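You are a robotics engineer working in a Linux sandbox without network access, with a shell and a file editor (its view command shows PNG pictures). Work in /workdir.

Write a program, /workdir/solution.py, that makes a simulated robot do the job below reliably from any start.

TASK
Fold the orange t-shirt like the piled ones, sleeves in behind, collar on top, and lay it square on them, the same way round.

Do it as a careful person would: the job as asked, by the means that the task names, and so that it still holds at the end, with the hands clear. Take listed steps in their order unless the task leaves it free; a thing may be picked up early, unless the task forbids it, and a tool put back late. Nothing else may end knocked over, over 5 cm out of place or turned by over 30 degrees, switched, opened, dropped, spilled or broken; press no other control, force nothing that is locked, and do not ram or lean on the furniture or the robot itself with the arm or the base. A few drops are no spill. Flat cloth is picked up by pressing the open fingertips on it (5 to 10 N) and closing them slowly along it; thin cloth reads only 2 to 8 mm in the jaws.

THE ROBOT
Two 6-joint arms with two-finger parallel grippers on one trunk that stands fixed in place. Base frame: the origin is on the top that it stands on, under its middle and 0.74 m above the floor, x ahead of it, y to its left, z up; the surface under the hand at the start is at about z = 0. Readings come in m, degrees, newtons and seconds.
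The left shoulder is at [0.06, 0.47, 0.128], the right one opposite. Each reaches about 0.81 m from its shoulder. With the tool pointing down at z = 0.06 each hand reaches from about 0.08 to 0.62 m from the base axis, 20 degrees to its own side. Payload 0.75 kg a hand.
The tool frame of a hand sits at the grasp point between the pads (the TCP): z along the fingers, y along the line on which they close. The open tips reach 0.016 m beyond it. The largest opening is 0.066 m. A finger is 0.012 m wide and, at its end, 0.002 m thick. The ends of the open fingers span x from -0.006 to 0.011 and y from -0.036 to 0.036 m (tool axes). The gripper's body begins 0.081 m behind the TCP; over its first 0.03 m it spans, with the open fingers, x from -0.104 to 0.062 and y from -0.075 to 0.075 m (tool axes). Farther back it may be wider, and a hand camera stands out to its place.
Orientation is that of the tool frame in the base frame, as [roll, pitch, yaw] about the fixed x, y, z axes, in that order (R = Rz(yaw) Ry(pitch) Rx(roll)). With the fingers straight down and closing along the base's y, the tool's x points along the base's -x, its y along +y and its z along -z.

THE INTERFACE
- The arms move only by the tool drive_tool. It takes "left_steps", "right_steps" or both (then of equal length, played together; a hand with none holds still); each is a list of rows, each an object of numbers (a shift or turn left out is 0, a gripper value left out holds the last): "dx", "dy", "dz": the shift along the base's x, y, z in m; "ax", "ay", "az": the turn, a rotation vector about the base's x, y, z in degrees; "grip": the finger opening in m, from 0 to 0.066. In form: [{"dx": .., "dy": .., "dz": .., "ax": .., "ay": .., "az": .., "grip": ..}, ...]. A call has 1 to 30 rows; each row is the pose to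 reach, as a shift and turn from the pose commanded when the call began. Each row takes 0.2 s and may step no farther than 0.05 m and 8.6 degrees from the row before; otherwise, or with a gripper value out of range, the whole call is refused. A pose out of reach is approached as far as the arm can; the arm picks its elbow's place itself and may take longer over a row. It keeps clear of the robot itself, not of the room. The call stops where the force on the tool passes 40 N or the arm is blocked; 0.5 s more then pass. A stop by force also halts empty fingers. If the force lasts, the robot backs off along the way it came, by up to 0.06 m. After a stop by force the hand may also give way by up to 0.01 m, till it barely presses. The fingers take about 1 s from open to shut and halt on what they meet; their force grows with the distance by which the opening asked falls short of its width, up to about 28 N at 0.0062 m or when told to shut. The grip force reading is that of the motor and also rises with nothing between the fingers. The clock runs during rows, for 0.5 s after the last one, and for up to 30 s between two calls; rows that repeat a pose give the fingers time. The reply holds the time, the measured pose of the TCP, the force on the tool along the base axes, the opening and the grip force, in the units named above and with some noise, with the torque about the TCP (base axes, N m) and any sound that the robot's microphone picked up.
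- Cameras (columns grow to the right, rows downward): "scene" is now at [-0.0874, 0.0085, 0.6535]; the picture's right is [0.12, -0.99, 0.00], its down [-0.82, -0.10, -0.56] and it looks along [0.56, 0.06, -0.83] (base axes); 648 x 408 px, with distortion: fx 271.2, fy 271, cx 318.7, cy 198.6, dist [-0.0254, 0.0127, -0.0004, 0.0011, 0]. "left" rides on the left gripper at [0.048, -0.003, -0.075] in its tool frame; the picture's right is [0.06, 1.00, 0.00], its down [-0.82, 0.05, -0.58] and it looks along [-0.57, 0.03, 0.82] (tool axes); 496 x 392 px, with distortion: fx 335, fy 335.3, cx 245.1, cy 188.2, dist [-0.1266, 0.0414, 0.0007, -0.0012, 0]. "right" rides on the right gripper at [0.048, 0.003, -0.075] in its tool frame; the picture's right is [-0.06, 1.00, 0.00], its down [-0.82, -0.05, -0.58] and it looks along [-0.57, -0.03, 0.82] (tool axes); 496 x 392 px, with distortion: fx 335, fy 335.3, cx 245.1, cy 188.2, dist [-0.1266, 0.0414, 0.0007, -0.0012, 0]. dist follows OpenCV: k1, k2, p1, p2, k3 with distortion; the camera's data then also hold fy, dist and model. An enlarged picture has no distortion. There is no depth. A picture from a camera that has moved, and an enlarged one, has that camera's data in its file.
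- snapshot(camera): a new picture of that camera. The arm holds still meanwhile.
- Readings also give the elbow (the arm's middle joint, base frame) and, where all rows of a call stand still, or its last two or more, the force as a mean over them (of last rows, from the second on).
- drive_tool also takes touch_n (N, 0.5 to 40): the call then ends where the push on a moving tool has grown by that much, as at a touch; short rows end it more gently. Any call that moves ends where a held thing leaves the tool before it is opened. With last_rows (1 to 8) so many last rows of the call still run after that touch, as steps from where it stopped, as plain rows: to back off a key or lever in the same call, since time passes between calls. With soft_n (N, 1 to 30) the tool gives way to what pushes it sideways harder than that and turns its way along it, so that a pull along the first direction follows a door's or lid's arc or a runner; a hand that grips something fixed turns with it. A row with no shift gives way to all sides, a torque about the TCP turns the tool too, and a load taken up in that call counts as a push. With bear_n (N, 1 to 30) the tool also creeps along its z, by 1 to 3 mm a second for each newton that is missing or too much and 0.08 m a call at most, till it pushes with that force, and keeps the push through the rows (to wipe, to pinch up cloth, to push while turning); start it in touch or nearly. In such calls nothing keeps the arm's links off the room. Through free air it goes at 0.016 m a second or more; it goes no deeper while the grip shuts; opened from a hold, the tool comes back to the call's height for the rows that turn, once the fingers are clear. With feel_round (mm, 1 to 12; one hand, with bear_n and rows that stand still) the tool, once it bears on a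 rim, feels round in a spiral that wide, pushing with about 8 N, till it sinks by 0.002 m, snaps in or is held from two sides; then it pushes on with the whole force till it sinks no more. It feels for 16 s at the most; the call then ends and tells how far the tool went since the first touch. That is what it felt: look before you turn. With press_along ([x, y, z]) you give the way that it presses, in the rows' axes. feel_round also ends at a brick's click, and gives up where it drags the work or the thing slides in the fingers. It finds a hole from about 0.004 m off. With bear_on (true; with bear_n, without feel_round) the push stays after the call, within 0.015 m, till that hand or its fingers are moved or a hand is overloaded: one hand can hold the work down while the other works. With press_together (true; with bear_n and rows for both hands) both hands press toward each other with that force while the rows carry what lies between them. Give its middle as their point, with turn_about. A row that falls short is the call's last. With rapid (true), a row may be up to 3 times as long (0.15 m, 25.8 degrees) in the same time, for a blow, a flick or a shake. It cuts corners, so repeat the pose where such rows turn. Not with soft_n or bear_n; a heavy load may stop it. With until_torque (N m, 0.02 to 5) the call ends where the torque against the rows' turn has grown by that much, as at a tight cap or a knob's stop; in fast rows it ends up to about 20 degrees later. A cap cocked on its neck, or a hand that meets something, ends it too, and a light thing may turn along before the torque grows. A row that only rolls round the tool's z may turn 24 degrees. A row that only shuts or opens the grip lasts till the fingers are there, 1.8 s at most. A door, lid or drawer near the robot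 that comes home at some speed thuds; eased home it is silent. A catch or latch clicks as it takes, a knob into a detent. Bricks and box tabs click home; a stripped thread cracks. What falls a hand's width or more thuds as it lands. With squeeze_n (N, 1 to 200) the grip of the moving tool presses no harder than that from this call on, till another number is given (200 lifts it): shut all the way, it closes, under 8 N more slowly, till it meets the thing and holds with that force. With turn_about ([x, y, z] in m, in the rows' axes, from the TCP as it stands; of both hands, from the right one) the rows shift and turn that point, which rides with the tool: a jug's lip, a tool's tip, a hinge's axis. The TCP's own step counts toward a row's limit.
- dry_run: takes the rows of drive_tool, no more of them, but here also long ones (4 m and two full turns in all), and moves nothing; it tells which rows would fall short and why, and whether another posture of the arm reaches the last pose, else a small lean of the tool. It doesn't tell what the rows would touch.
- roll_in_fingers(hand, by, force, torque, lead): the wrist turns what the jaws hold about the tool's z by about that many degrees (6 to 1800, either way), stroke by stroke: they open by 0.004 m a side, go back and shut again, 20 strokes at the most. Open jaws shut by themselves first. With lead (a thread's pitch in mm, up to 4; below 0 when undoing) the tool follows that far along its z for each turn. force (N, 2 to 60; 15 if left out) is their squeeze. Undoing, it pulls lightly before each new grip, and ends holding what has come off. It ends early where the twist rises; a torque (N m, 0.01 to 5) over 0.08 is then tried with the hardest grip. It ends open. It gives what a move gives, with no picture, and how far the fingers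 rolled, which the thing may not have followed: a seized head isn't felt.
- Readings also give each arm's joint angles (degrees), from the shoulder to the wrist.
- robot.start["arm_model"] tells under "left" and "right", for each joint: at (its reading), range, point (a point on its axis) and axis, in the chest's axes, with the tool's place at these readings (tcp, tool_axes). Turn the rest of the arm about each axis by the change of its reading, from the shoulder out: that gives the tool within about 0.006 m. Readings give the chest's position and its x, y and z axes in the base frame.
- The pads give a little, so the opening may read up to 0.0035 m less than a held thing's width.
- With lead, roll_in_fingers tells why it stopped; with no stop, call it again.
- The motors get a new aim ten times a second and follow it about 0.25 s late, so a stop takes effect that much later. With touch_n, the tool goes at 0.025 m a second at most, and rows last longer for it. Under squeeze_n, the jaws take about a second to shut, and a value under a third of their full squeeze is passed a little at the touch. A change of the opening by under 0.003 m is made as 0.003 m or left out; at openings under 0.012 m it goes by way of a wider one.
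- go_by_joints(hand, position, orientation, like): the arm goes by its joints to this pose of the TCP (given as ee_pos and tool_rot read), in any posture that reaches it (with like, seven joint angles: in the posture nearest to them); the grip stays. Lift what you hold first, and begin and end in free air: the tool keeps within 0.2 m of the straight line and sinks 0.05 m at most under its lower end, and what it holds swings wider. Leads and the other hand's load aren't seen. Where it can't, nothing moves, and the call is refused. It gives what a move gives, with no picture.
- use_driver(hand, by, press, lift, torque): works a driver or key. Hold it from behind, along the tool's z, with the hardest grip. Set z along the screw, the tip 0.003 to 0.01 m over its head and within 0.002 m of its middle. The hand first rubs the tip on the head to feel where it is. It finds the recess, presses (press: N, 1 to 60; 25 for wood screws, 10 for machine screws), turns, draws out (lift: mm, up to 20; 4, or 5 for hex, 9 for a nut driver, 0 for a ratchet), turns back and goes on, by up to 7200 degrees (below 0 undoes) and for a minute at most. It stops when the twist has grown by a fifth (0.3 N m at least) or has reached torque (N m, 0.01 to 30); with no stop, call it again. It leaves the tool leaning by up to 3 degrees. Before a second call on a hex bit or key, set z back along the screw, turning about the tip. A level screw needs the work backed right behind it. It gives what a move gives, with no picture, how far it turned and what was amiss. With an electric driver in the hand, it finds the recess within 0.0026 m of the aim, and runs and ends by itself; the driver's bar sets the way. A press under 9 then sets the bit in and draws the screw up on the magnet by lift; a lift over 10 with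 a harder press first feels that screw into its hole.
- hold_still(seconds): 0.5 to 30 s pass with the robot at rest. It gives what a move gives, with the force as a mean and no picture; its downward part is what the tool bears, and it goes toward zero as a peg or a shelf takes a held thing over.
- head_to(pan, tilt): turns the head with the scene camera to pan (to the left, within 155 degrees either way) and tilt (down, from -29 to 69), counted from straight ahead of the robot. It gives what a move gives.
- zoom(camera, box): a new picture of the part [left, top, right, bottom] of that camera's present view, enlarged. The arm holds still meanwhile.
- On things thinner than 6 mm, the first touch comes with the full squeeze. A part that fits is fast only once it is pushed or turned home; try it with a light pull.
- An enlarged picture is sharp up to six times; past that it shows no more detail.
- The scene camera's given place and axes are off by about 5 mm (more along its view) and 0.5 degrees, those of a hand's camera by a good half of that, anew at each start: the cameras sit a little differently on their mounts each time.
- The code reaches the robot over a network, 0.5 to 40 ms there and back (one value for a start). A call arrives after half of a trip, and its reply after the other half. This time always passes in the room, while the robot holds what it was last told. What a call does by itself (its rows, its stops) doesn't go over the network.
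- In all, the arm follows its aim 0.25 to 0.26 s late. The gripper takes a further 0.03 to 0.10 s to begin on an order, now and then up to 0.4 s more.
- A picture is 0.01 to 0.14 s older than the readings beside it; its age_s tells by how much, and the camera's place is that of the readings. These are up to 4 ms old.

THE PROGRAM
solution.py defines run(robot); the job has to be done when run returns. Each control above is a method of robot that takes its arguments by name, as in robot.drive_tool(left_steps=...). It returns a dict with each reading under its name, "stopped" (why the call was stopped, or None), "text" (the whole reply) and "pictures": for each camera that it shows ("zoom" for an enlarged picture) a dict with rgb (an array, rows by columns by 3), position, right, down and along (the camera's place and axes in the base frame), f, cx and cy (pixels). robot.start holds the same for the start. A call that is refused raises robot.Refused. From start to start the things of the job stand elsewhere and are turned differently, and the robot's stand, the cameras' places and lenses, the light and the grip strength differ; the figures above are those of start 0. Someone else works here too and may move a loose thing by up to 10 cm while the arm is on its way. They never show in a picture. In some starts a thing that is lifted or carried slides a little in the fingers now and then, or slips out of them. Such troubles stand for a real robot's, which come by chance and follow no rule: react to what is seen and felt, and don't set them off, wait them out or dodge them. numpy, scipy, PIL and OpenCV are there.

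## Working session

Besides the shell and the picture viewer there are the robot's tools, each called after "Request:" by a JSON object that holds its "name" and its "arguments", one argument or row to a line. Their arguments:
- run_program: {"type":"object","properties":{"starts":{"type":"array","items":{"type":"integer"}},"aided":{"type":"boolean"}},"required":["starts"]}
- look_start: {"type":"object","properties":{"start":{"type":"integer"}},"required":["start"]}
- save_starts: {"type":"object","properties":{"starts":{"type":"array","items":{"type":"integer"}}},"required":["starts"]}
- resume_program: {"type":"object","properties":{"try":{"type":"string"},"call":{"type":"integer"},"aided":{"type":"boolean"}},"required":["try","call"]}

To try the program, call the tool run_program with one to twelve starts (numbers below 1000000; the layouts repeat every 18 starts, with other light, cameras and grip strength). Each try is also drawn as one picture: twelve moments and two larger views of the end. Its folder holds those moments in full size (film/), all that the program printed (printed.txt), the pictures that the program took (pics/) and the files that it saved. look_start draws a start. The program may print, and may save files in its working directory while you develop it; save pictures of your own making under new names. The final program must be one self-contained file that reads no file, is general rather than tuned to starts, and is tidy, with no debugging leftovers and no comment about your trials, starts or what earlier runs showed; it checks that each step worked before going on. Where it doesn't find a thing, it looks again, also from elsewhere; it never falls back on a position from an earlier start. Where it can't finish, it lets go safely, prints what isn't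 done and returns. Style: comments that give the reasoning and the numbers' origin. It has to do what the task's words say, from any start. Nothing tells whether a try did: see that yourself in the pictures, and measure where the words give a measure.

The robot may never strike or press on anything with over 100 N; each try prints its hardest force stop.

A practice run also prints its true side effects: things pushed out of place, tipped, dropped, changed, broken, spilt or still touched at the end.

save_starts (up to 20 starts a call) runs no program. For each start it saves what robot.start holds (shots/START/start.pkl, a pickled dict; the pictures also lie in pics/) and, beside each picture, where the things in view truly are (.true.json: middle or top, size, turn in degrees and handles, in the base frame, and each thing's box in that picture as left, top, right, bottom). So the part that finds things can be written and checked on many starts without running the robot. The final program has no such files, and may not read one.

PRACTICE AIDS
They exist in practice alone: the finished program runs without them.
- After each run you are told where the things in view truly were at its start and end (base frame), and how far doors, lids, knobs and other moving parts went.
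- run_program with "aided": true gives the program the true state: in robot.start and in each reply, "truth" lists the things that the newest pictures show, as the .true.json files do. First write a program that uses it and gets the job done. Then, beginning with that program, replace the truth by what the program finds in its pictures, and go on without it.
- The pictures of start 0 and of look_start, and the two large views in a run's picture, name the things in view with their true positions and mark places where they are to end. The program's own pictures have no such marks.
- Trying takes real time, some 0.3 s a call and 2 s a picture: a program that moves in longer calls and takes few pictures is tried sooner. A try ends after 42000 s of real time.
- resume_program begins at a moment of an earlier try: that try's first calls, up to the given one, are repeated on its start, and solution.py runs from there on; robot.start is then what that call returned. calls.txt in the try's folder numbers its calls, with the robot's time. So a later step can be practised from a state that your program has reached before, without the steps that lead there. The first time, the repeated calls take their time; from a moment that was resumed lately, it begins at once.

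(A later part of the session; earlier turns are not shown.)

```bash
cd /workdir; for r in runs/016_*; do echo "== $r $(head -1 $r/log.txt)"; grep -E 'place.grasp|place.carry|AGAIN|Not done|MISSED|Error|beyond' $r/log.txt | cut -c1-170 | tail -12; done
```

```text
== runs/016_start29 {'bite': 0.016}
170 place.grasp            t=214.5 (4745s) L [233 310  46] Fz 0.7 w 54.0/0 | R [262 115  50] Fz 0.0 w 54.0/0 
171 place.grasp            t=215.4 (4790s) L [240 301  29] Fz 1.5 w 54.0/0 | R [262 116  30] Fz 0.5 w 54.0/0 
175 place.grasp            t=219.8 (5062s) L [238 301  24] Fz 7.1 w 52.8/0 | R [265 115  22] Fz 3.7 w 10.6/2 stopped in row 1 (left hand): the force on the tool passed it
176 place.grasp            t=221.9 (5216s) L [238 301  24] Fz 4.4 w 4.6/33 | R [267 115  24] Fz 1.4 w 1.9/32 
179 place.carry            t=224.9 (5408s) L [329 306 389] Fz -2.8 w 4.2/32 | R [324 117 370] Fz -1.5 w 1.9/32 
184 place.carry            t=230.4 (5717s) L [ 196 -102  386] Fz -3.8 w 4.2/33 | R [ 256 -298  420] Fz 1.5 w 1.9/33 
186 place.carry            t=235.0 (5888s) L [470 -14 111] Fz -0.9 w 4.2/33 | R [ 522 -209  108] Fz -1.0 w 1.9/33 
  beyond [np.float64(0.16199999999999995), np.float64(0.17599999999999996)] -0.0030000000000000304
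189 place.carry            t=236.3 (5985s) L [504 -11  72] Fz 1.5 w 4.6/33 | R [ 561 -197   71] Fz 0.5 w 1.9/33 
== runs/016_start30 {}
175 place.grasp            t=220.4 (4843s) L [221 319  46] Fz -0.2 w 54.4/0 | R [254 152  50] Fz -0.2 w 54.0/0 
176 place.grasp            t=221.3 (4863s) L [231 308  32] Fz 1.0 w 54.4/0 | R [255 153  30] Fz 1.2 w 54.0/0 
179 place.grasp            t=229.3 (5349s) L [233 306  22] Fz 7.6 w 7.2/6 | R [254 155  13] Fz 7.2 w 2.0/25 
182 place.carry            t=232.3 (5529s) L [319 308 378] Fz -3.8 w 2.8/25 | R [313 149 347] Fz 0.2 w 1.6/25 
187 place.carry            t=237.6 (5763s) L [192 -86 375] Fz -2.2 w 2.8/25 | R [ 214 -256  412] Fz 0.9 w 1.6/25 
189 place.carry            t=242.1 (5961s) L [465 -56 116] Fz 0.6 w 2.8/25 | R [ 482 -218  109] Fz -0.2 w 1.6/25 
  beyond [None, None] 0.0
192 place.carry            t=243.5 (6085s) L [500 -52  63] Fz 2.4 w 2.8/25 | R [ 526 -211   74] Fz -0.5 w 1.6/25 
Not done: the pile is not back in its place; the pile cannot be made out.
== runs/016_start31 {'deep': 0.046, 'sweep': 0.046, 'hands_at': 0.123}
238 place.grasp            t=276.6 (7325s) R [268  95  15] Fz 2.0 w 0.0/19 
  MISSED ['right']
240 place.grasp            t=277.4 (7358s) R [268  88  29] Fz -1.7 w 0.0/20 
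245 place.grasp            t=280.9 (7480s) R [275  75  44] Fz -0.1 w 65.9/0 
246 place.grasp            t=281.8 (7517s) R [276  80  27] Fz 1.4 w 65.9/0 
248 place.grasp            t=285.7 (7681s) R [281  80  16] Fz 6.6 w 1.8/25 
250 place.carry            t=288.7 (7772s) L [332 322 389] Fz -2.6 w 2.9/20 | R [338  79 362] Fz -1.1 w 1.8/26 
255 place.carry            t=294.0 (7936s) L [170 -71 392] Fz -0.6 w 2.9/21 | R [ 228 -315  419] Fz 1.0 w 1.8/24 
257 place.carry            t=299.0 (8104s) L [453   0 108] Fz -0.1 w 2.9/20 | R [ 501 -238  110] Fz -0.4 w 1.8/25 
  beyond [np.float64(0.17099999999999996), np.float64(0.17799999999999996)] 0.0024999999999999745
260 place.carry            t=300.2 (8152s) L [490   5  73] Fz 0.1 w 2.9/20 | R [ 547 -231   73] Fz 0.2 w 1.8/25 
Not done: the pile is not back in its place; the pile cannot be made out.
== runs/016_start32 {'droop': 0.05, 'lift': 0.0, 'short': 0.05, 'stretch': 0.005}
  MISSED ['right']
183 place.grasp            t=224.8 (5651s) L [249 341  45] Fz 0.0 w 54.0/0 | R [272 124  48] Fz -0.2 w 54.0/0 
184 place.grasp            t=225.7 (5718s) L [259 336  29] Fz 0.5 w 54.0/0 | R [274 126  31] Fz 1.6 w 54.0/0 
188 place.grasp            t=234.7 (6264s) L [262 334  23] Fz 7.8 w 6.9/7 | R [277 127  27] Fz 7.9 w 7.8/29 
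191 place.carry            t=237.7 (6399s) L [345 338 396] Fz -3.2 w 4.0/32 | R [335 121 358] Fz -0.9 w 7.3/28 
196 place.carry            t=242.9 (6606s) L [156 -46 396] Fz -3.0 w 4.0/32 | R [ 176 -274  434] Fz 1.4 w 7.1/28 
198 place.carry            t=247.7 (6802s) L [448 -26 110] Fz -0.2 w 4.0/32 | R [ 461 -245  111] Fz -0.4 w 7.1/28 
  beyond [np.float64(0.17699999999999996), None] 0.004999999999999977
201 place.carry            t=249.2 (6900s) L [490 -24  71] Fz 1.4 w 4.0/32 | R [ 512 -238   75] Fz 1.6 w 7.6/29 
== runs/016_start33 {'stretch': 0.01}
Not done: the shirt is not folded and on the pile; the shirt does not lie flat.
== runs/016_start34 {'s': 0.16, 'margin': 0.038, 'stretch': 0.005}
169 place.grasp            t=210.4 (4858s) L [216 293  29] Fz 0.9 w 54.0/0 | R [274  98  29] Fz 0.8 w 53.7/0 
173 place.grasp            t=215.2 (5173s) L [211 297  22] Fz -1.8 w 0.0/23 | R [278  98  25] Fz 6.9 w 4.5/33 
  MISSED ['left']
176 place.grasp            t=216.0 (5225s) L [212 297  61] Fz -1.3 w 0.0/23 
181 place.grasp            t=219.3 (5453s) L [215 303  46] Fz -0.5 w 60.0/0 
182 place.grasp            t=220.3 (5513s) L [223 293  29] Fz 0.4 w 60.0/0 
186 place.grasp            t=226.2 (5896s) L [224 293  20] Fz 7.5 w 2.0/30 
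188 place.carry            t=229.1 (6138s) L [316 309 398] Fz -2.5 w 2.0/30 | R [329  98 365] Fz -1.3 w 4.4/32 
193 place.carry            t=234.4 (6312s) L [149 -69 398] Fz -3.4 w 2.0/30 | R [ 176 -292  436] Fz 1.8 w 4.4/33 
195 place.carry            t=239.6 (6545s) L [445 -31 114] Fz 0.2 w 2.0/30 | R [ 466 -244  110] Fz -1.3 w 4.4/33 
  beyond [None, np.float64(0.17299999999999996)] 0.0009999999999999731
198 place.carry            t=240.9 (6624s) L [478 -30  73] Fz 4.6 w 2.0/30 | R [ 511 -236   75] Fz 2.8 w 4.6/34 
== runs/016_start38 {'deep': 0.034, 'short': 0.05}
185 place.grasp            t=231.1 (5837s) R [253 109  12] Fz 3.3 w 0.0/23 
  MISSED ['right']
187 place.grasp            t=231.9 (5866s) R [254 106  29] Fz -1.0 w 0.0/22 
192 place.grasp            t=235.4 (6114s) R [260  96  45] Fz -0.2 w 54.1/0 
193 place.grasp            t=236.3 (6151s) R [259 103  27] Fz 0.9 w 54.1/0 
195 place.grasp            t=239.2 (6260s) R [267 101  17] Fz 8.0 w 1.7/32 
197 place.carry            t=242.2 (6371s) L [322 312 400] Fz -3.9 w 2.4/32 | R [318 103 370] Fz -0.9 w 1.7/32 
202 place.carry            t=247.4 (6555s) L [188 -78 397] Fz -2.5 w 2.4/31 | R [ 233 -300  436] Fz 0.8 w 1.4/32 
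204 place.carry            t=252.4 (6751s) L [479 -13 112] Fz 0.7 w 2.4/32 | R [ 520 -227  108] Fz -1.2 w 1.4/32 
  beyond [np.float64(0.15999999999999995), np.float64(0.16799999999999995)] -0.008000000000000035
207 place.carry            t=253.9 (6823s) L [511  -9  70] Fz 0.3 w 2.4/32 | R [ 556 -221   72] Fz -0.6 w 1.4/32 
Not done: the pile is not back in its place; the pile cannot be made out.
== runs/016_start39 {'bite': 0.024, 'deep': 0.046, 'sweep': 0.046, 'hands_at': 0.123, 'stretch': 0.01}
163 place.grasp            t=203.7 (4739s) L [235 343  46] Fz 0.2 w 59.9/0 | R [241 129  50] Fz 0.5 w 59.9/0 
164 place.grasp            t=204.7 (4761s) L [244 336  29] Fz 1.3 w 59.9/0 | R [244 130  29] Fz 1.1 w 59.9/0 
168 place.grasp            t=209.1 (4997s) L [242 336  23] Fz 7.6 w 58.6/0 | R [244 130  28] Fz 0.7 w 16.5/0 stopped in row 1 (left hand): the force on the tool passed it
169 place.grasp            t=210.6 (5114s) L [241 335  23] Fz 1.3 w 2.2/21 | R [244 130  28] Fz 1.6 w 5.4/21 
172 place.carry            t=213.7 (5305s) L [321 343 404] Fz -2.0 w 1.9/22 | R [318 126 380] Fz -2.0 w 5.1/21 
177 place.carry            t=219.3 (5618s) L [158 -94 397] Fz -2.3 w 1.9/21 | R [ 197 -325  439] Fz -0.1 w 5.1/21 
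179 place.carry            t=224.5 (5855s) L [448 -33 111] Fz 0.2 w 1.9/21 | R [ 490 -253  110] Fz 0.1 w 5.1/21 
  beyond [np.float64(0.16899999999999996), None] -0.0030000000000000304
182 place.carry            t=225.8 (5965s) L [485 -28  70] Fz -0.4 w 1.9/21 | R [ 530 -248   72] Fz 0.1 w 5.4/21 
== runs/016_start41 {'taut': -0.01, 'margin': 0.026}
259 place.grasp            t=305.4 (7578s) L [243 288  24] Fz 8.0 w 8.4/20 | R [260  98  14] Fz 10.2 w 0.0/19 
  MISSED ['right']
262 place.grasp            t=306.2 (7623s) R [258  93  26] Fz -0.8 w 0.0/19 
267 place.grasp            t=309.6 (7772s) R [270  86  44] Fz 0.6 w 59.9/0 
268 place.grasp            t=310.5 (7811s) R [272  89  26] Fz 0.7 w 59.9/0 
270 place.grasp            t=314.0 (7973s) R [273  94  16] Fz 8.3 w 2.4/23 
272 place.carry            t=316.9 (8076s) L [328 298 386] Fz -2.7 w 7.0/17 | R [335  91 354] Fz -1.6 w 2.4/23 
277 place.carry            t=322.0 (8268s) L [191 -64 389] Fz -2.5 w 6.7/16 | R [ 219 -272  420] Fz 1.3 w 2.4/24 
279 place.carry            t=326.7 (8430s) L [470 -20 108] Fz -0.1 w 6.7/16 | R [ 500 -224  110] Fz -0.5 w 2.4/25 
  beyond [None, None] 0.0
282 place.carry            t=328.1 (8511s) L [503 -21  75] Fz 4.1 w 7.0/16 | R [ 538 -216   73] Fz 0.0 w 2.4/24 
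Not done: the pile is not back in its place; the pile cannot be made out.
== runs/016_start42 {'taut': 0.01, 'stretch': 0.01, 'deep': 0.034, 'short': 0.05}
170 place.grasp            t=210.9 (4609s) L [216 330  46] Fz 0.1 w 47.9/0 | R [286  91  45] Fz -0.7 w 47.9/0 
171 place.grasp            t=211.8 (4635s) L [224 323  29] Fz 1.1 w 47.9/0 | R [288  96  29] Fz 1.2 w 47.9/1 
175 place.grasp            t=216.2 (4856s) L [223 323  22] Fz 7.8 w 46.9/0 | R [288  98  24] Fz 5.2 w 5.8/24 stopped in row 1 (left hand): the force on the tool passed it
176 place.grasp            t=217.5 (4948s) L [223 322  22] Fz 5.1 w 3.7/33 | R [288  98  25] Fz 5.3 w 5.4/33 
179 place.carry            t=220.7 (5147s) L [328 337 406] Fz -2.9 w 3.7/33 | R [334  93 384] Fz -1.9 w 4.8/33 
184 place.carry            t=226.0 (5440s) L [160 -77 396] Fz -2.6 w 3.7/32 | R [ 213 -335  433] Fz 0.8 w 4.8/33 
186 place.carry            t=231.2 (5763s) L [453  -5 115] Fz -0.4 w 3.7/33 | R [ 506 -250  110] Fz -0.1 w 4.8/33 
  beyond [np.float64(0.16499999999999995), np.float64(0.17599999999999996)] -0.001500000000000029
189 place.carry            t=232.4 (5818s) L [484  -3  74] Fz 3.5 w 3.7/33 | R [ 546 -246   77] Fz 3.5 w 5.1/33 
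Not done: the pile is not back in its place; the pile cannot be made out.
== runs/016_start43 {'taut': 0.01, 'fold_tilt': 8}
172 place.grasp            t=211.4 (4884s) L [230 325  45] Fz 0.8 w 54.0/0 | R [255 136  48] Fz 0.0 w 54.4/0 
173 place.grasp            t=212.3 (4925s) L [239 319  27] Fz 1.3 w 54.0/0 | R [254 135  27] Fz 1.2 w 54.4/0 
176 place.grasp            t=217.1 (5227s) L [242 317  23] Fz 8.2 w 4.3/33 | R [256 138  21] Fz 10.3 w 1.8/33 
179 place.carry            t=219.9 (5421s) L [323 320 384] Fz -3.0 w 4.3/33 | R [320 131 344] Fz -1.9 w 1.8/33 
184 place.carry            t=225.3 (5699s) L [159 -93 382] Fz -3.2 w 4.3/33 | R [ 195 -287  423] Fz 1.6 w 1.8/33 
186 place.carry            t=229.9 (5870s) L [441 -45 111] Fz 0.1 w 4.3/33 | R [ 467 -231  110] Fz -0.5 w 1.8/33 
  beyond [None, None] 0.0
189 place.carry            t=231.2 (6000s) L [478 -38  70] Fz 1.4 w 4.3/33 | R [ 513 -221   72] Fz 0.3 w 1.8/33 
== runs/016_start45 {'s': 0.172, 'end_tilt': 28, 'stretch': 0.005}
AGAIN first_side the fingers do not get hold of the cloth
  MISSED ['left']
  MISSED ['left']
283 place.grasp            t=314.4 (7276s) L [240 337  50] Fz -0.1 w 53.9/0 | R [276 107  49] Fz -0.5 w 53.7/0 
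284 place.grasp            t=315.3 (7307s) L [242 336  28] Fz 33.9 w 54.8/2 | R [277 108  30] Fz 1.9 w 53.7/0 
287 place.grasp            t=323.5 (7642s) L [245 333  25] Fz 8.7 w 5.1/4 | R [280 114  24] Fz 9.1 w 7.7/12 
290 place.carry            t=326.5 (7753s) L [334 343 394] Fz -2.3 w 2.9/25 | R [339 109 357] Fz -1.0 w 6.8/9 
295 place.carry            t=332.1 (7915s) L [149 -65 393] Fz -0.2 w 2.9/26 | R [ 169 -309  431] Fz 0.5 w 6.6/9 
297 place.carry            t=336.9 (8092s) L [437 -36 106] Fz -0.1 w 2.9/25 | R [ 458 -267  106] Fz -0.1 w 5.9/8 
  beyond [None, None] 0.0
300 place.carry            t=338.1 (8153s) L [476 -32  66] Fz 0.3 w 2.9/26 | R [ 503 -264   72] Fz 0.2 w 6.2/8 
Not done: the pile is not back in its place; the pile cannot be made out.
```

```bash
cd /workdir && python dev/ph.py 016 all 320 'place.carry' scene - 0,1,-1 2
```

```text
(no output)
```

View /workdir/view/g.png

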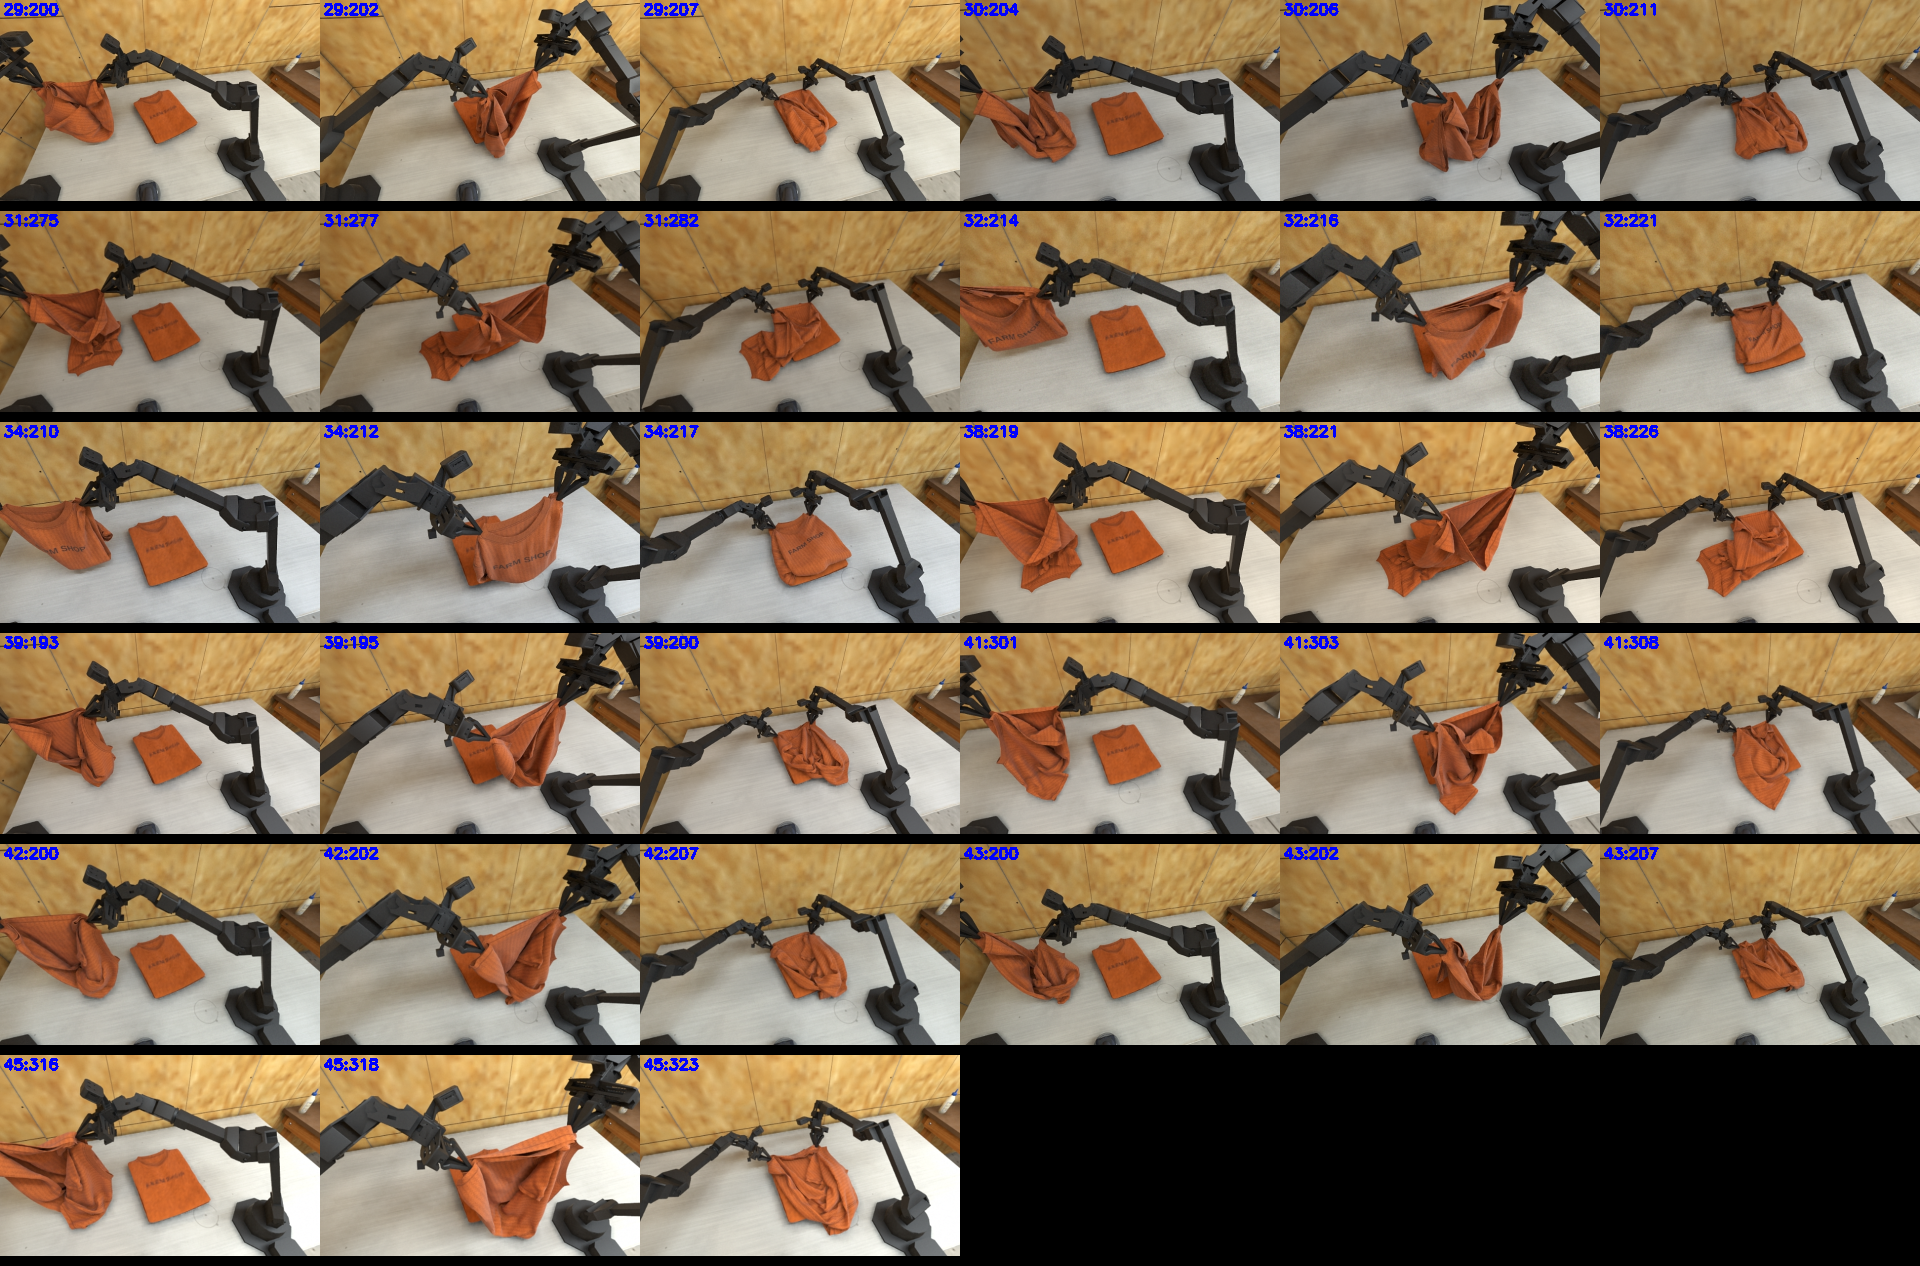

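```bash
cd /workdir; ls; ls dev; wc -l dev/sol.py; sed -n 1,420p dev/sol.py
```

```text
dev
pics
runs
shots
solution.py
start0
view
__pycache__
after.py
feas.py
fin.py
grid.py
lib.py
loosev.py
mock.py
mont.py
own.py
ph.py
piles.py
pushes.py
rig.py
seg0.py
seg1.py
sheet.py
sizes.py
slv.py
sol.py
sol_007.py
sol_008.py
sol_009.py
sol_010.py
sol_012.py
sol_014.py
sol_015.py
sol_016.py
sol_common.py
st.py
t1.py
t2.py
t3.py
t4.py
t5.py
tilts.py
tops.py
util.py
wrap_010.py
wrap_012.py
wrap_013.py
wrap_014.py
wrap_015.py
wrap_016.py
997 dev/sol.py
"""Fold the loose t-shirt like the piled ones and lay it square on them.

The shirt is hung by one long side and laid out on its front, both sides are folded in over its back and the hem is folded up. The
packet is then lifted by its folded end and laid over onto the pile, which brings the collar on top. Only one hand reaches the pile
where it stands, so it is pushed to where both do, and pushed back afterwards.

Lengths are in metres and angles in degrees, in the base frame unless a Frame is named.
"""
import re

import cv2
import numpy as np
from scipy import ndimage, optimize
from scipy.spatial.transform import Rotation, Slerp

HANDS = ('left', 'right')
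UP = np.array([0.0, 0.0, 1.0])
PRESS_DOWN = [0, 0, -1]

# The arm, from its description and its model: TCP to fingertips, TCP to wrist, the length of a link, and the farthest that the wrist
# may be from the shoulder with the elbow still a little bent.
TIP, WRIST, LINK, REACH = 0.016, 0.2, 0.303, 0.575

P = dict(s=0.166, bite=0.02, far_u=0.28, far_turn=0.5, apex=0.44, top_pull=1.05, hem_deep=0.026, short=0.056, deep=0.04, sweep=0.04, press=7,
         hem_sweep=0.03, fold_tilt=12, hands_at=0.128, beyond=0.02, end_tilt=18, thin_tilt=2.5, droop=0.08, first=0.386,
         lift=0.015, taut=0.0, extra=0.035, strip=0.276, stretch=0.0, margin=0.032)

# Outlines as the scene camera sees them. LOOSE: the shirt as it is left lying, in three panels with its back up; the origin is its
# right shoulder. PILED: a folded shirt about its middle, x toward the collar. HEAD: how far the shirt's upper edge lies below the
# collar's tips, by distance from the centre line.
LOOSE = np.array([(0.122, -0.158), (0.151, -0.142), (0.125, 0.334), (0.111, 0.421), (0.103, 0.580), (0.080, 0.584),
                  (-0.033, 0.490), (-0.019, 0.445), (-0.146, 0.432), (-0.140, -0.073), (0.055, -0.096), (0.095, -0.151)])
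PILED = np.array([(0.163, 0.084), (0.146, 0.102), (0.142, 0.13), (0.132, 0.137), (-0.182, 0.134), (-0.182, -0.138), (0.135, -0.141),
                  (0.145, -0.133), (0.149, -0.08), (0.165, -0.063), (0.152, -0.03), (0.148, 0.01), (0.151, 0.05)])
HEAD = np.array([(0.04, 0.022), (0.077, 0.0), (0.093, 0.017), (0.14, 0.036)])
PILE_HALF = np.array([0.186, 0.143])
PILE_TOP = 0.039
PILE_FOOT = -0.182
SHIRT_LENGTH = 0.69


class Failed(Exception):
    """The job cannot go on."""


class Again(Failed):
    """The step went wrong in a way that letting go and looking again may cure."""


def note(*a):
    print(*a)


def unit(angle):
    return np.array([np.cos(np.radians(angle)), np.sin(np.radians(angle))])


def azimuth(v):
    return float(np.degrees(np.arctan2(v[1], v[0])))


def wrap(angle):
    return (angle + 180.0) % 360.0 - 180.0


def at(xy, z):
    return np.array([xy[0], xy[1], z])


class Frame:
    """A place and a turn on the table."""

    def __init__(self, origin, angle):
        self.origin, self.angle = np.array(origin[:2], float), float(angle)
        self.x, self.y = unit(angle), unit(angle + 90)

    def world(self, p):
        return self.origin + np.asarray(p, float) @ np.array([self.x, self.y])

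    def local(self, p):
        return (np.asarray(p, float)[..., :2] - self.origin) @ np.array([self.x, self.y]).T

    def toward(self, other, part):
        return Frame(self.origin + part * (other.origin - self.origin), self.angle + part * wrap(other.angle - self.angle))

    def near(self, other, distance, angle):
        return np.linalg.norm(other.origin - self.origin) < distance and abs(wrap(other.angle - self.angle)) < angle

    def __repr__(self):
        return f'Frame({np.round(self.origin, 3)}, {self.angle:.1f})'


# ---------------------------------------------------------------- seeing

def project(cam, points):
    """Pixels of points in the base frame; far outside the picture for those that the lens cannot see."""
    d = points - cam['position']
    depth = d @ cam['along']
    depth = np.where(depth > 0.01, depth, np.nan)
    x, y = d @ cam['right'] / depth, d @ cam['down'] / depth
    r2 = x * x + y * y
    if 'dist' in cam:
        k1, k2, p1, p2, k3 = cam['dist']
        s = np.where(r2 < 3.0, 1 + k1 * r2 + k2 * r2 ** 2 + k3 * r2 ** 3, np.nan)
        x, y = x * s + 2 * p1 * x * y + p2 * (r2 + 2 * x * x), y * s + p1 * (r2 + 2 * y * y) + 2 * p2 * x * y
    uv = np.stack([cam['f'] * x + cam['cx'], cam.get('fy', cam['f']) * y + cam['cy']], -1)
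    return np.nan_to_num(uv, nan=-100.0).astype(np.float32)


class Plan:
    """A picture redrawn as a map of the level plane at height z, each cell being cloth, bare or unseen."""

    def __init__(self, cam, z, low=(-0.05, -1.0), high=(0.8, 0.9), step=0.002):
        self.z, self.low, self.step, self.eye = z, np.array(low, float), step, np.array(cam['position'][:2])
        x, y = np.meshgrid(np.arange(low[0], high[0], step), np.arange(low[1], high[1], step), indexing='ij')
        self.xy = np.stack([x, y], -1)
        uv = project(cam, np.stack([x, y, np.full_like(x, z)], -1))
        smooth = cv2.GaussianBlur(cam['rgb'].astype(np.float32), (0, 0), 0.8)
        rgb = cv2.remap(smooth, uv[..., 0], uv[..., 1], cv2.INTER_LINEAR)
        # The robot is black, so dark cells count as unseen. The weights of the logarithms sum to zero, which cancels the light's
        # strength, and they put the grey table and the yellow wall on the same side, away from orange.
        self.seen = rgb.max(-1) > 0.42 * np.percentile(smooth.max(-1), 90)
        self.cloth = self.seen & (np.log(rgb + 8) @ [1.0, -1.5, 0.5] > 0.12)

    def index(self, p):
        i = np.rint((np.asarray(p) - self.low) / self.step).astype(int)
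        return tuple(np.clip(i[..., k], 0, self.seen.shape[k] - 1) for k in (0, 1))

    def blobs(self):
        """Masks of the patches of cloth that cover a fifth of a folded shirt or more."""
        labels, count = ndimage.label(ndimage.binary_opening(self.cloth, iterations=1))
        areas = np.bincount(labels.ravel()) * self.step ** 2
        return [ndimage.binary_fill_holes(labels == k) for k in range(1, count + 1) if areas[k] > 0.02]

    def rim(self, mask, facing=None):
        """Points of the outline that no arm hides; with facing, only those that face the camera or only those that do not."""
        hidden = ndimage.binary_dilation(ndimage.binary_opening(~self.seen & ~mask, iterations=3), iterations=4)
        rim = mask & ~ndimage.binary_erosion(mask) & ~hidden
        if facing is not None:
            inward = np.stack(np.gradient(ndimage.gaussian_filter(mask.astype(float), 4)), -1)
            rim &= ((inward * (self.xy - self.eye)).sum(-1) > 0) == facing
        return self.xy[rim]

    def edge(self, p, out, inside=0.04, outside=0.05, mask=None):
        """How far from p, along out, the cloth ends; None unless bare table is seen just beyond it or beyond its shadow."""
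        mask = self.cloth if mask is None else mask
        t = np.arange(outside, -inside, -0.001)
        found = []
        for side in (-0.004, 0.0, 0.004):
            i = self.index(p + side * np.array([-out[1], out[0]]) + t[:, None] * out)
            on, bare = mask[i], self.seen[i] & ~mask[i]
            starts = [k for k in range(4, len(t) - 5) if on[k:k + 5].all() and not on[k - 1]]
            if starts and bare[max(0, starts[0] - 18):starts[0]].sum() >= 3:
                found.append(t[starts[0]])
        return float(np.median(found)) if len(found) >= 2 else None


def outline_distance(polygon, points):
    a, b = polygon, np.roll(polygon, -1, 0)
    d = points[:, None] - a
    t = np.clip((d * (b - a)).sum(-1) / ((b - a) ** 2).sum(-1), 0, 1)
    return np.linalg.norm(d - t[..., None] * (b - a), axis=-1).min(1)


def fit_outline(polygon, rim, angles, centre, weight=1.0):
    """The Frame that lays the polygon on the rim's points, and the share of them that then lie on it."""
    if len(rim) < 50:
        return None, 0.0
    some = slice(None, None, max(1, len(rim) // 300))
    rim, weight = rim[some], np.broadcast_to(weight, len(rim))[some]
    distance = lambda q: outline_distance(polygon, Frame(q, q[2] * 100).local(rim))
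    middle = (polygon.max(0) + polygon.min(0)) / 2
    fits = [optimize.least_squares(lambda q: weight * distance(q), [*(centre - Frame((0, 0), angle).world(middle)), angle / 100],
                                   loss='soft_l1', f_scale=0.004, max_nfev=40) for angle in angles]
    # A fit that has turned far from all the angles tried has matched the wrong sides.
    best = min(fits, key=lambda fit: (np.abs(np.array(angles) - 100 * fit.x[2]).min() > 20, fit.cost)).x
    return Frame(best, wrap(best[2] * 100)), float(np.average(distance(best) < 0.012, weights=weight))


def fit_line(t, value):
    """A straight line through most of the values, leaving out the worst."""
    keep = np.ones(len(t), bool)
    for _ in range(4):
        line = np.polyfit(t[keep], value[keep], 1)
        error = np.abs(np.polyval(line, t) - value)
        keep = error <= max(0.004, np.percentile(error, 70))
    return line


class Shape:
    """The shirt lying flat, at any stage of folding. Its frame's y points to the collar; low and high are the lines of its sides."""

    def __init__(self, plan, mask, collar_about, straight):
        self.plan, self.mask, self.straight = plan, mask, straight
        self.points = plan.xy[mask]
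        box = cv2.minAreaRect((self.points * 1000).astype(np.float32))
        if min(box[1]) < 220:
            raise Failed('the shirt is bunched up')
        self.frame = Frame(self.points.mean(0), collar_about - 90 + ((box[2] - collar_about + 45) % 90 - 45))
        for _ in range(2):
            self.measure()
            self.frame = Frame(self.frame.origin, self.frame.angle - np.degrees(np.arctan((self.low[0] + self.high[0]) / 2)))
        self.measure()

    def profile(self, axis):
        """Stations 4 mm apart along one axis, with the cloth's least and greatest reach along the other."""
        q = self.frame.local(self.points)
        cell = np.rint(q[:, axis] / 0.004).astype(int)
        cells = np.unique(cell)
        return cells * 0.004, ndimage.minimum(q[:, 1 - axis], cell, cells), ndimage.maximum(q[:, 1 - axis], cell, cells)

    def measure(self):
        y, low, high = self.profile(1)
        body = (y > y[0] + 0.04) & (y < y[-1] - 0.08)
        # While the far sleeve is still spread, that side is straight only up to the armpit.
        part = body & (y < y[0] + self.straight)
        self.low, self.high = fit_line(y[body], low[body]), fit_line(y[part], high[part])
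        x, foot, head = self.profile(0)
        self.foot = float(np.median(foot))
        self.area = len(self.points) * self.plan.step ** 2
        # The collar is the pair of peaks, 0.154 apart as in HEAD, that stands highest and has the deepest dip between.
        gap = round(0.154 / 0.004)
        peak = ndimage.maximum_filter1d(head, 5)
        score = [peak[k] + peak[k + gap] - np.median(head[k + 8:k + gap - 8]) for k in range(len(x) - gap)]
        k = int(np.argmax(ndimage.uniform_filter1d(np.array(score), 5, mode='nearest')))
        self.collar = np.array([(x[k] + x[k + gap]) / 2, (peak[k] + peak[k + gap]) / 2])
        self.notch = float(self.collar[1] - np.median(head[k + 8:k + gap - 8]))
        self.length = self.collar[1] - self.foot

    def side(self, sign, y):
        return float(np.polyval(self.high if sign > 0 else self.low, y))

    def width(self, y):
        return self.side(1, y) - self.side(-1, y)

    def outward(self, sign):
        slope = (self.high if sign > 0 else self.low)[0]
        return sign * unit(self.frame.angle - np.degrees(np.arctan(slope)))

    def edge_point(self, sign, y):
        p = self.frame.world((self.side(sign, y), y))
        out = self.outward(sign)
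        return p + (self.plan.edge(p, out, mask=self.mask) or 0.0) * out

    def corner(self, sign):
        """The y at which the foot end meets one side."""
        p = self.edge_point(sign, self.foot + 0.03) - 0.024 * self.outward(sign)
        return self.frame.local(p - (self.plan.edge(p, -self.frame.y, 0.04, 0.1, self.mask) or 0.03) * self.frame.y)[1]

    def __repr__(self):
        c = self.collar
        return (f'Shape {self.frame} length {self.length:.3f} widths {self.width(c[1] - 0.06):.3f} {self.width(self.foot + 0.02):.3f} '
                f'collar->low {c[0] - self.side(-1, c[1] - 0.06):.3f} ->high {self.side(1, c[1] - 0.06) - c[0]:.3f} notch {self.notch:.3f} area {self.area:.3f}')


# ---------------------------------------------------------------- moving

def pointing(yaw):
    """Fingers straight down, the gripper's long side toward yaw and its camera on the other."""
    return Rotation.from_euler('z', yaw, degrees=True) * Rotation.from_euler('y', 180, degrees=True)


def leaned(rot, tilt, toward):
    """rot, tilted so that the fingertips lead in the direction toward."""
    return Rotation.from_rotvec(np.radians(tilt) * at(unit(toward - 90), 0)) * rot


def tcp(tip, rot):
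    return tip - rot.apply(TIP * UP), rot


# All the ways in which the tool may be swung off a wished orientation without rolling it, and where its z then points.
SWINGS = np.stack(np.meshgrid(np.arange(-132, 133, 3), np.arange(-99, 100, 3), [0]), -1).reshape(-1, 3)
SWUNG = Rotation.from_rotvec(SWINGS, degrees=True).apply(UP)


class Arms:
    """Both arms, driven through poses given as (TCP position, Rotation)."""

    def __init__(self, robot):
        self.robot, self.last = robot, robot.start
        chest = np.array(robot.start['chest position'])
        self.shoulder = {h: chest + robot.start['arm_model'][h]['point'][1] for h in HANDS}

    def pos(self, hand):
        return np.array(self.last[hand + '_ee_pos'], float)

    def rot(self, hand):
        return Rotation.from_euler('xyz', self.last[hand + '_tool_rot'], degrees=True)

    def width(self, hand):
        return self.last[hand + '_width']

    def push(self, hand):
        return self.last[hand + '_wrist_force'][2]

    def tip(self, hand):
        return self.pos(hand) + self.rot(hand).apply(TIP * UP)

    def strain(self, hand, tip, along):
        """By how many mm and degrees a pose exceeds the arm's reach and the wrist's bend (22 keeps it off its singular pose)."""
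        wrist = tip - (WRIST + TIP) * along - self.shoulder[hand]
        far, flat = np.linalg.norm(wrist, axis=-1), np.linalg.norm(wrist[..., :2], axis=-1)
        slope = np.arctan2(wrist[..., 2], flat) - np.arccos(np.minimum(1.0, far / (2 * LINK)))
        cosine = np.cos(slope) * (wrist * along)[..., :2].sum(-1) / flat + np.sin(slope) * along[..., 2]
        bend = np.degrees(np.arccos(np.clip(cosine, -1, 1)))
        return np.maximum(0.0, far - REACH) * 1000 + np.maximum(0.0, bend - 116) + np.maximum(0.0, 22 - bend)

    def pose(self, hand, tip, wish, stiff=(1, 3)):
        """The reachable pose with the fingertips at tip that is nearest to wish; stiff prices swings about the tool's x and y."""
        cost = 5 * self.strain(hand, tip, SWUNG @ wish.as_matrix().T) + np.linalg.norm(SWINGS[:, :2] * stiff, axis=1)
        return tcp(tip, wish * Rotation.from_rotvec(SWINGS[np.argmin(cost)], degrees=True))

    def touching(self, hand, xy, wish):
        """An orientation for xy on the table, swung only about the line of the fingertips, so that both still touch."""
        rot = self.pose(hand, at(xy, 0.04), wish, (1000, 1))[1]
        along = rot.apply(UP)
        if self.strain(hand, at(xy, 0.04), along) > 15 or along[2] > -0.55:
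            raise Failed('the shirt is out of reach')
        return rot

    def shifted(self, hands, shift):
        return {h: self.pose(h, self.tip(h) + shift, self.rot(h), (1, 1)) for h in hands}

    def drive(self, rows, **options):
        try:
            self.last = self.robot.drive_tool(**{h + '_steps': r for h, r in rows.items()}, **options)
        except self.robot.Refused as refusal:
            note('  REFUSED', refusal)
            self.last = dict(self.robot.hold_still(seconds=0.5), stopped=str(refusal))
        return self.last['stopped']

    def still(self, hands, rows, **options):
        return self.drive({h: rows for h in hands}, **options)

    def rows(self, path, speed):
        """Rows from the measured pose through the path's stops, each with the number of stops that are done after it.

        The robot adds them to the commanded pose, which takes out the sag that the soft joints have just now.
        """
        start = now = {h: (self.pos(h), self.rot(h)) for h in path[0]}
        for k, stop in enumerate(path):
            # A row lasts 0.2 s and may turn 8.6 degrees.
            count = max(max(np.linalg.norm(stop[h][0] - now[h][0]) / (0.2 * speed),
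                            np.degrees((stop[h][1] * now[h][1].inv()).magnitude()) / 8.0) for h in now)
            turn = {h: Slerp([0, 1], Rotation.concatenate([now[h][1], stop[h][1]])) for h in now}
            for f in np.linspace(0, 1, max(1, int(np.ceil(count))) + 1)[1:]:
                values = {h: (*(now[h][0] + f * (stop[h][0] - now[h][0]) - start[h][0]),
                              *(turn[h](f) * start[h][1].inv()).as_rotvec(degrees=True)) for h in now}
                yield k + int(f), {h: dict(zip(('dx', 'dy', 'dz', 'ax', 'ay', 'az'), map(float, v))) for h, v in values.items()}
            now = stop

    def follow(self, path, speed=0.2, grip=None, **options):
        """Go through the path's stops (a pose for each moving hand); returns why the robot stopped, or None."""
        fingers = {} if grip is None else {'grip': grip}
        fell_short = False
        while path:
            done, rows = zip(*list(self.rows(path, speed))[:30])
            if self.drive({h: [{**row[h], **fingers} for row in rows] for h in path[0]}, **options):
                return self.last['stopped']
            # A row out of reach ends the call. Its stop is tried once more from there, and then left out.
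            short = re.search(r'out of reach[^\n]*?row (\d+)', self.last['text'])
            reached = done[min(int(short[1]), len(done)) - 1] if short else done[-1]
            path = path[max(reached, 1 if short and fell_short else 0):]
            fell_short = bool(short)
        return None


# ---------------------------------------------------------------- steering the pile

def arc(pose, length, bend):
    """Where a pile at (x, y, angle) ends when it is pushed sideways by length (to its left if above 0), bending by radians a metre.

    Its side stays flush with the two fingertips, so it runs like a cart and has to be steered like one.
    """
    turn = bend * length
    chord, mean = length * np.sinc(turn / 2 / np.pi), np.radians(pose[2]) + turn / 2
    return pose[0] - chord * np.sin(mean), pose[1] + chord * np.cos(mean), pose[2] + np.degrees(turn)


def crowding(pose, plate):
    """By how much a pile comes nearer than 0.135 to the middle of the right arm's plate (radius 0.115) or leaves the table."""
    c, s = np.cos(np.radians(pose[2])), np.sin(np.radians(pose[2]))
    dx, dy = plate[0] - pose[0], plate[1] - pose[1]
    gap = np.hypot(np.maximum(np.abs(dx * c + dy * s) - PILE_HALF[0], 0), np.maximum(np.abs(dy * c - dx * s) - PILE_HALF[1], 0))
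    return np.maximum.reduce([0.135 - gap, pose[0] - 0.51, 0.34 - pose[0], pose[1] + 0.135, -0.72 - pose[1], 0 * gap])


def plan_push(pile, miss, plate):
    """The first of at most two arcs (length, bend) that bring miss(x, y, angle) well under 1."""
    length, bend = (g.ravel() for g in np.meshgrid(np.r_[-0.3:-0.02:0.015, 0.03:0.301:0.015, 0.0], np.linspace(-2.4, 2.4, 25)))
    start = (*pile.origin, pile.angle)
    middle = [v[:, None] for v in arc(start, length, bend)]
    # Few, short and straight pushes are the surest. Crowding is dear, beyond what the pile has where it stands.
    price = 0.5 * (length != 0) + np.abs(length) * (0.3 + 0.1 * bend ** 2) + length ** 2
    crowded = lambda pose: np.maximum.reduce([crowding(arc(pose, f * length, bend), plate) for f in (0.25, 0.5, 0.75, 1)])
    dear = lambda pose: price + 300 * np.maximum(crowded(pose) - crowding(start, plate), 0)
    cost = dear(start) + (dear(middle) + 2 * np.maximum(miss(*arc(middle, length, bend)), 0.4)).min(1)
    k = np.argmin(np.where(length == 0, np.inf, cost))
    return float(length[k]), float(bend[k])


def around(goal, distance, angle):
    """A measure of the pile's pose that is under 1 near goal."""
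    return lambda x, y, turn: np.maximum(np.hypot(x - goal.origin[0], y - goal.origin[1]) / distance, np.abs(turn - goal.angle) / angle)


def in_reach_of_both(x, y, turn):
    """Under 1 where the left hand reaches the pile's collar, and the hands over its foot are clear of the camera's post."""
    least, most = 0.343 + 0.0008 * turn, 0.38 + 0.003 * turn + 0.8 * (y + 0.15)
    return np.maximum.reduce([1 + (least - x) / 0.025, 1 + (x - most) / 0.025, np.abs(y + 0.155) / 0.03, np.abs(turn - 11) / 13])


# ---------------------------------------------------------------- the job

class Grip:
    """A place on the cloth's edge to be taken between one finger on the cloth and one on the table.

    out points off the cloth there; near a corner, end points to the other edge, which is kept margin away. The inner finger lands
    deep inside. tilt raises it by the cloth's thickness, so that the outer one scrapes the table and gets under the edge.
```

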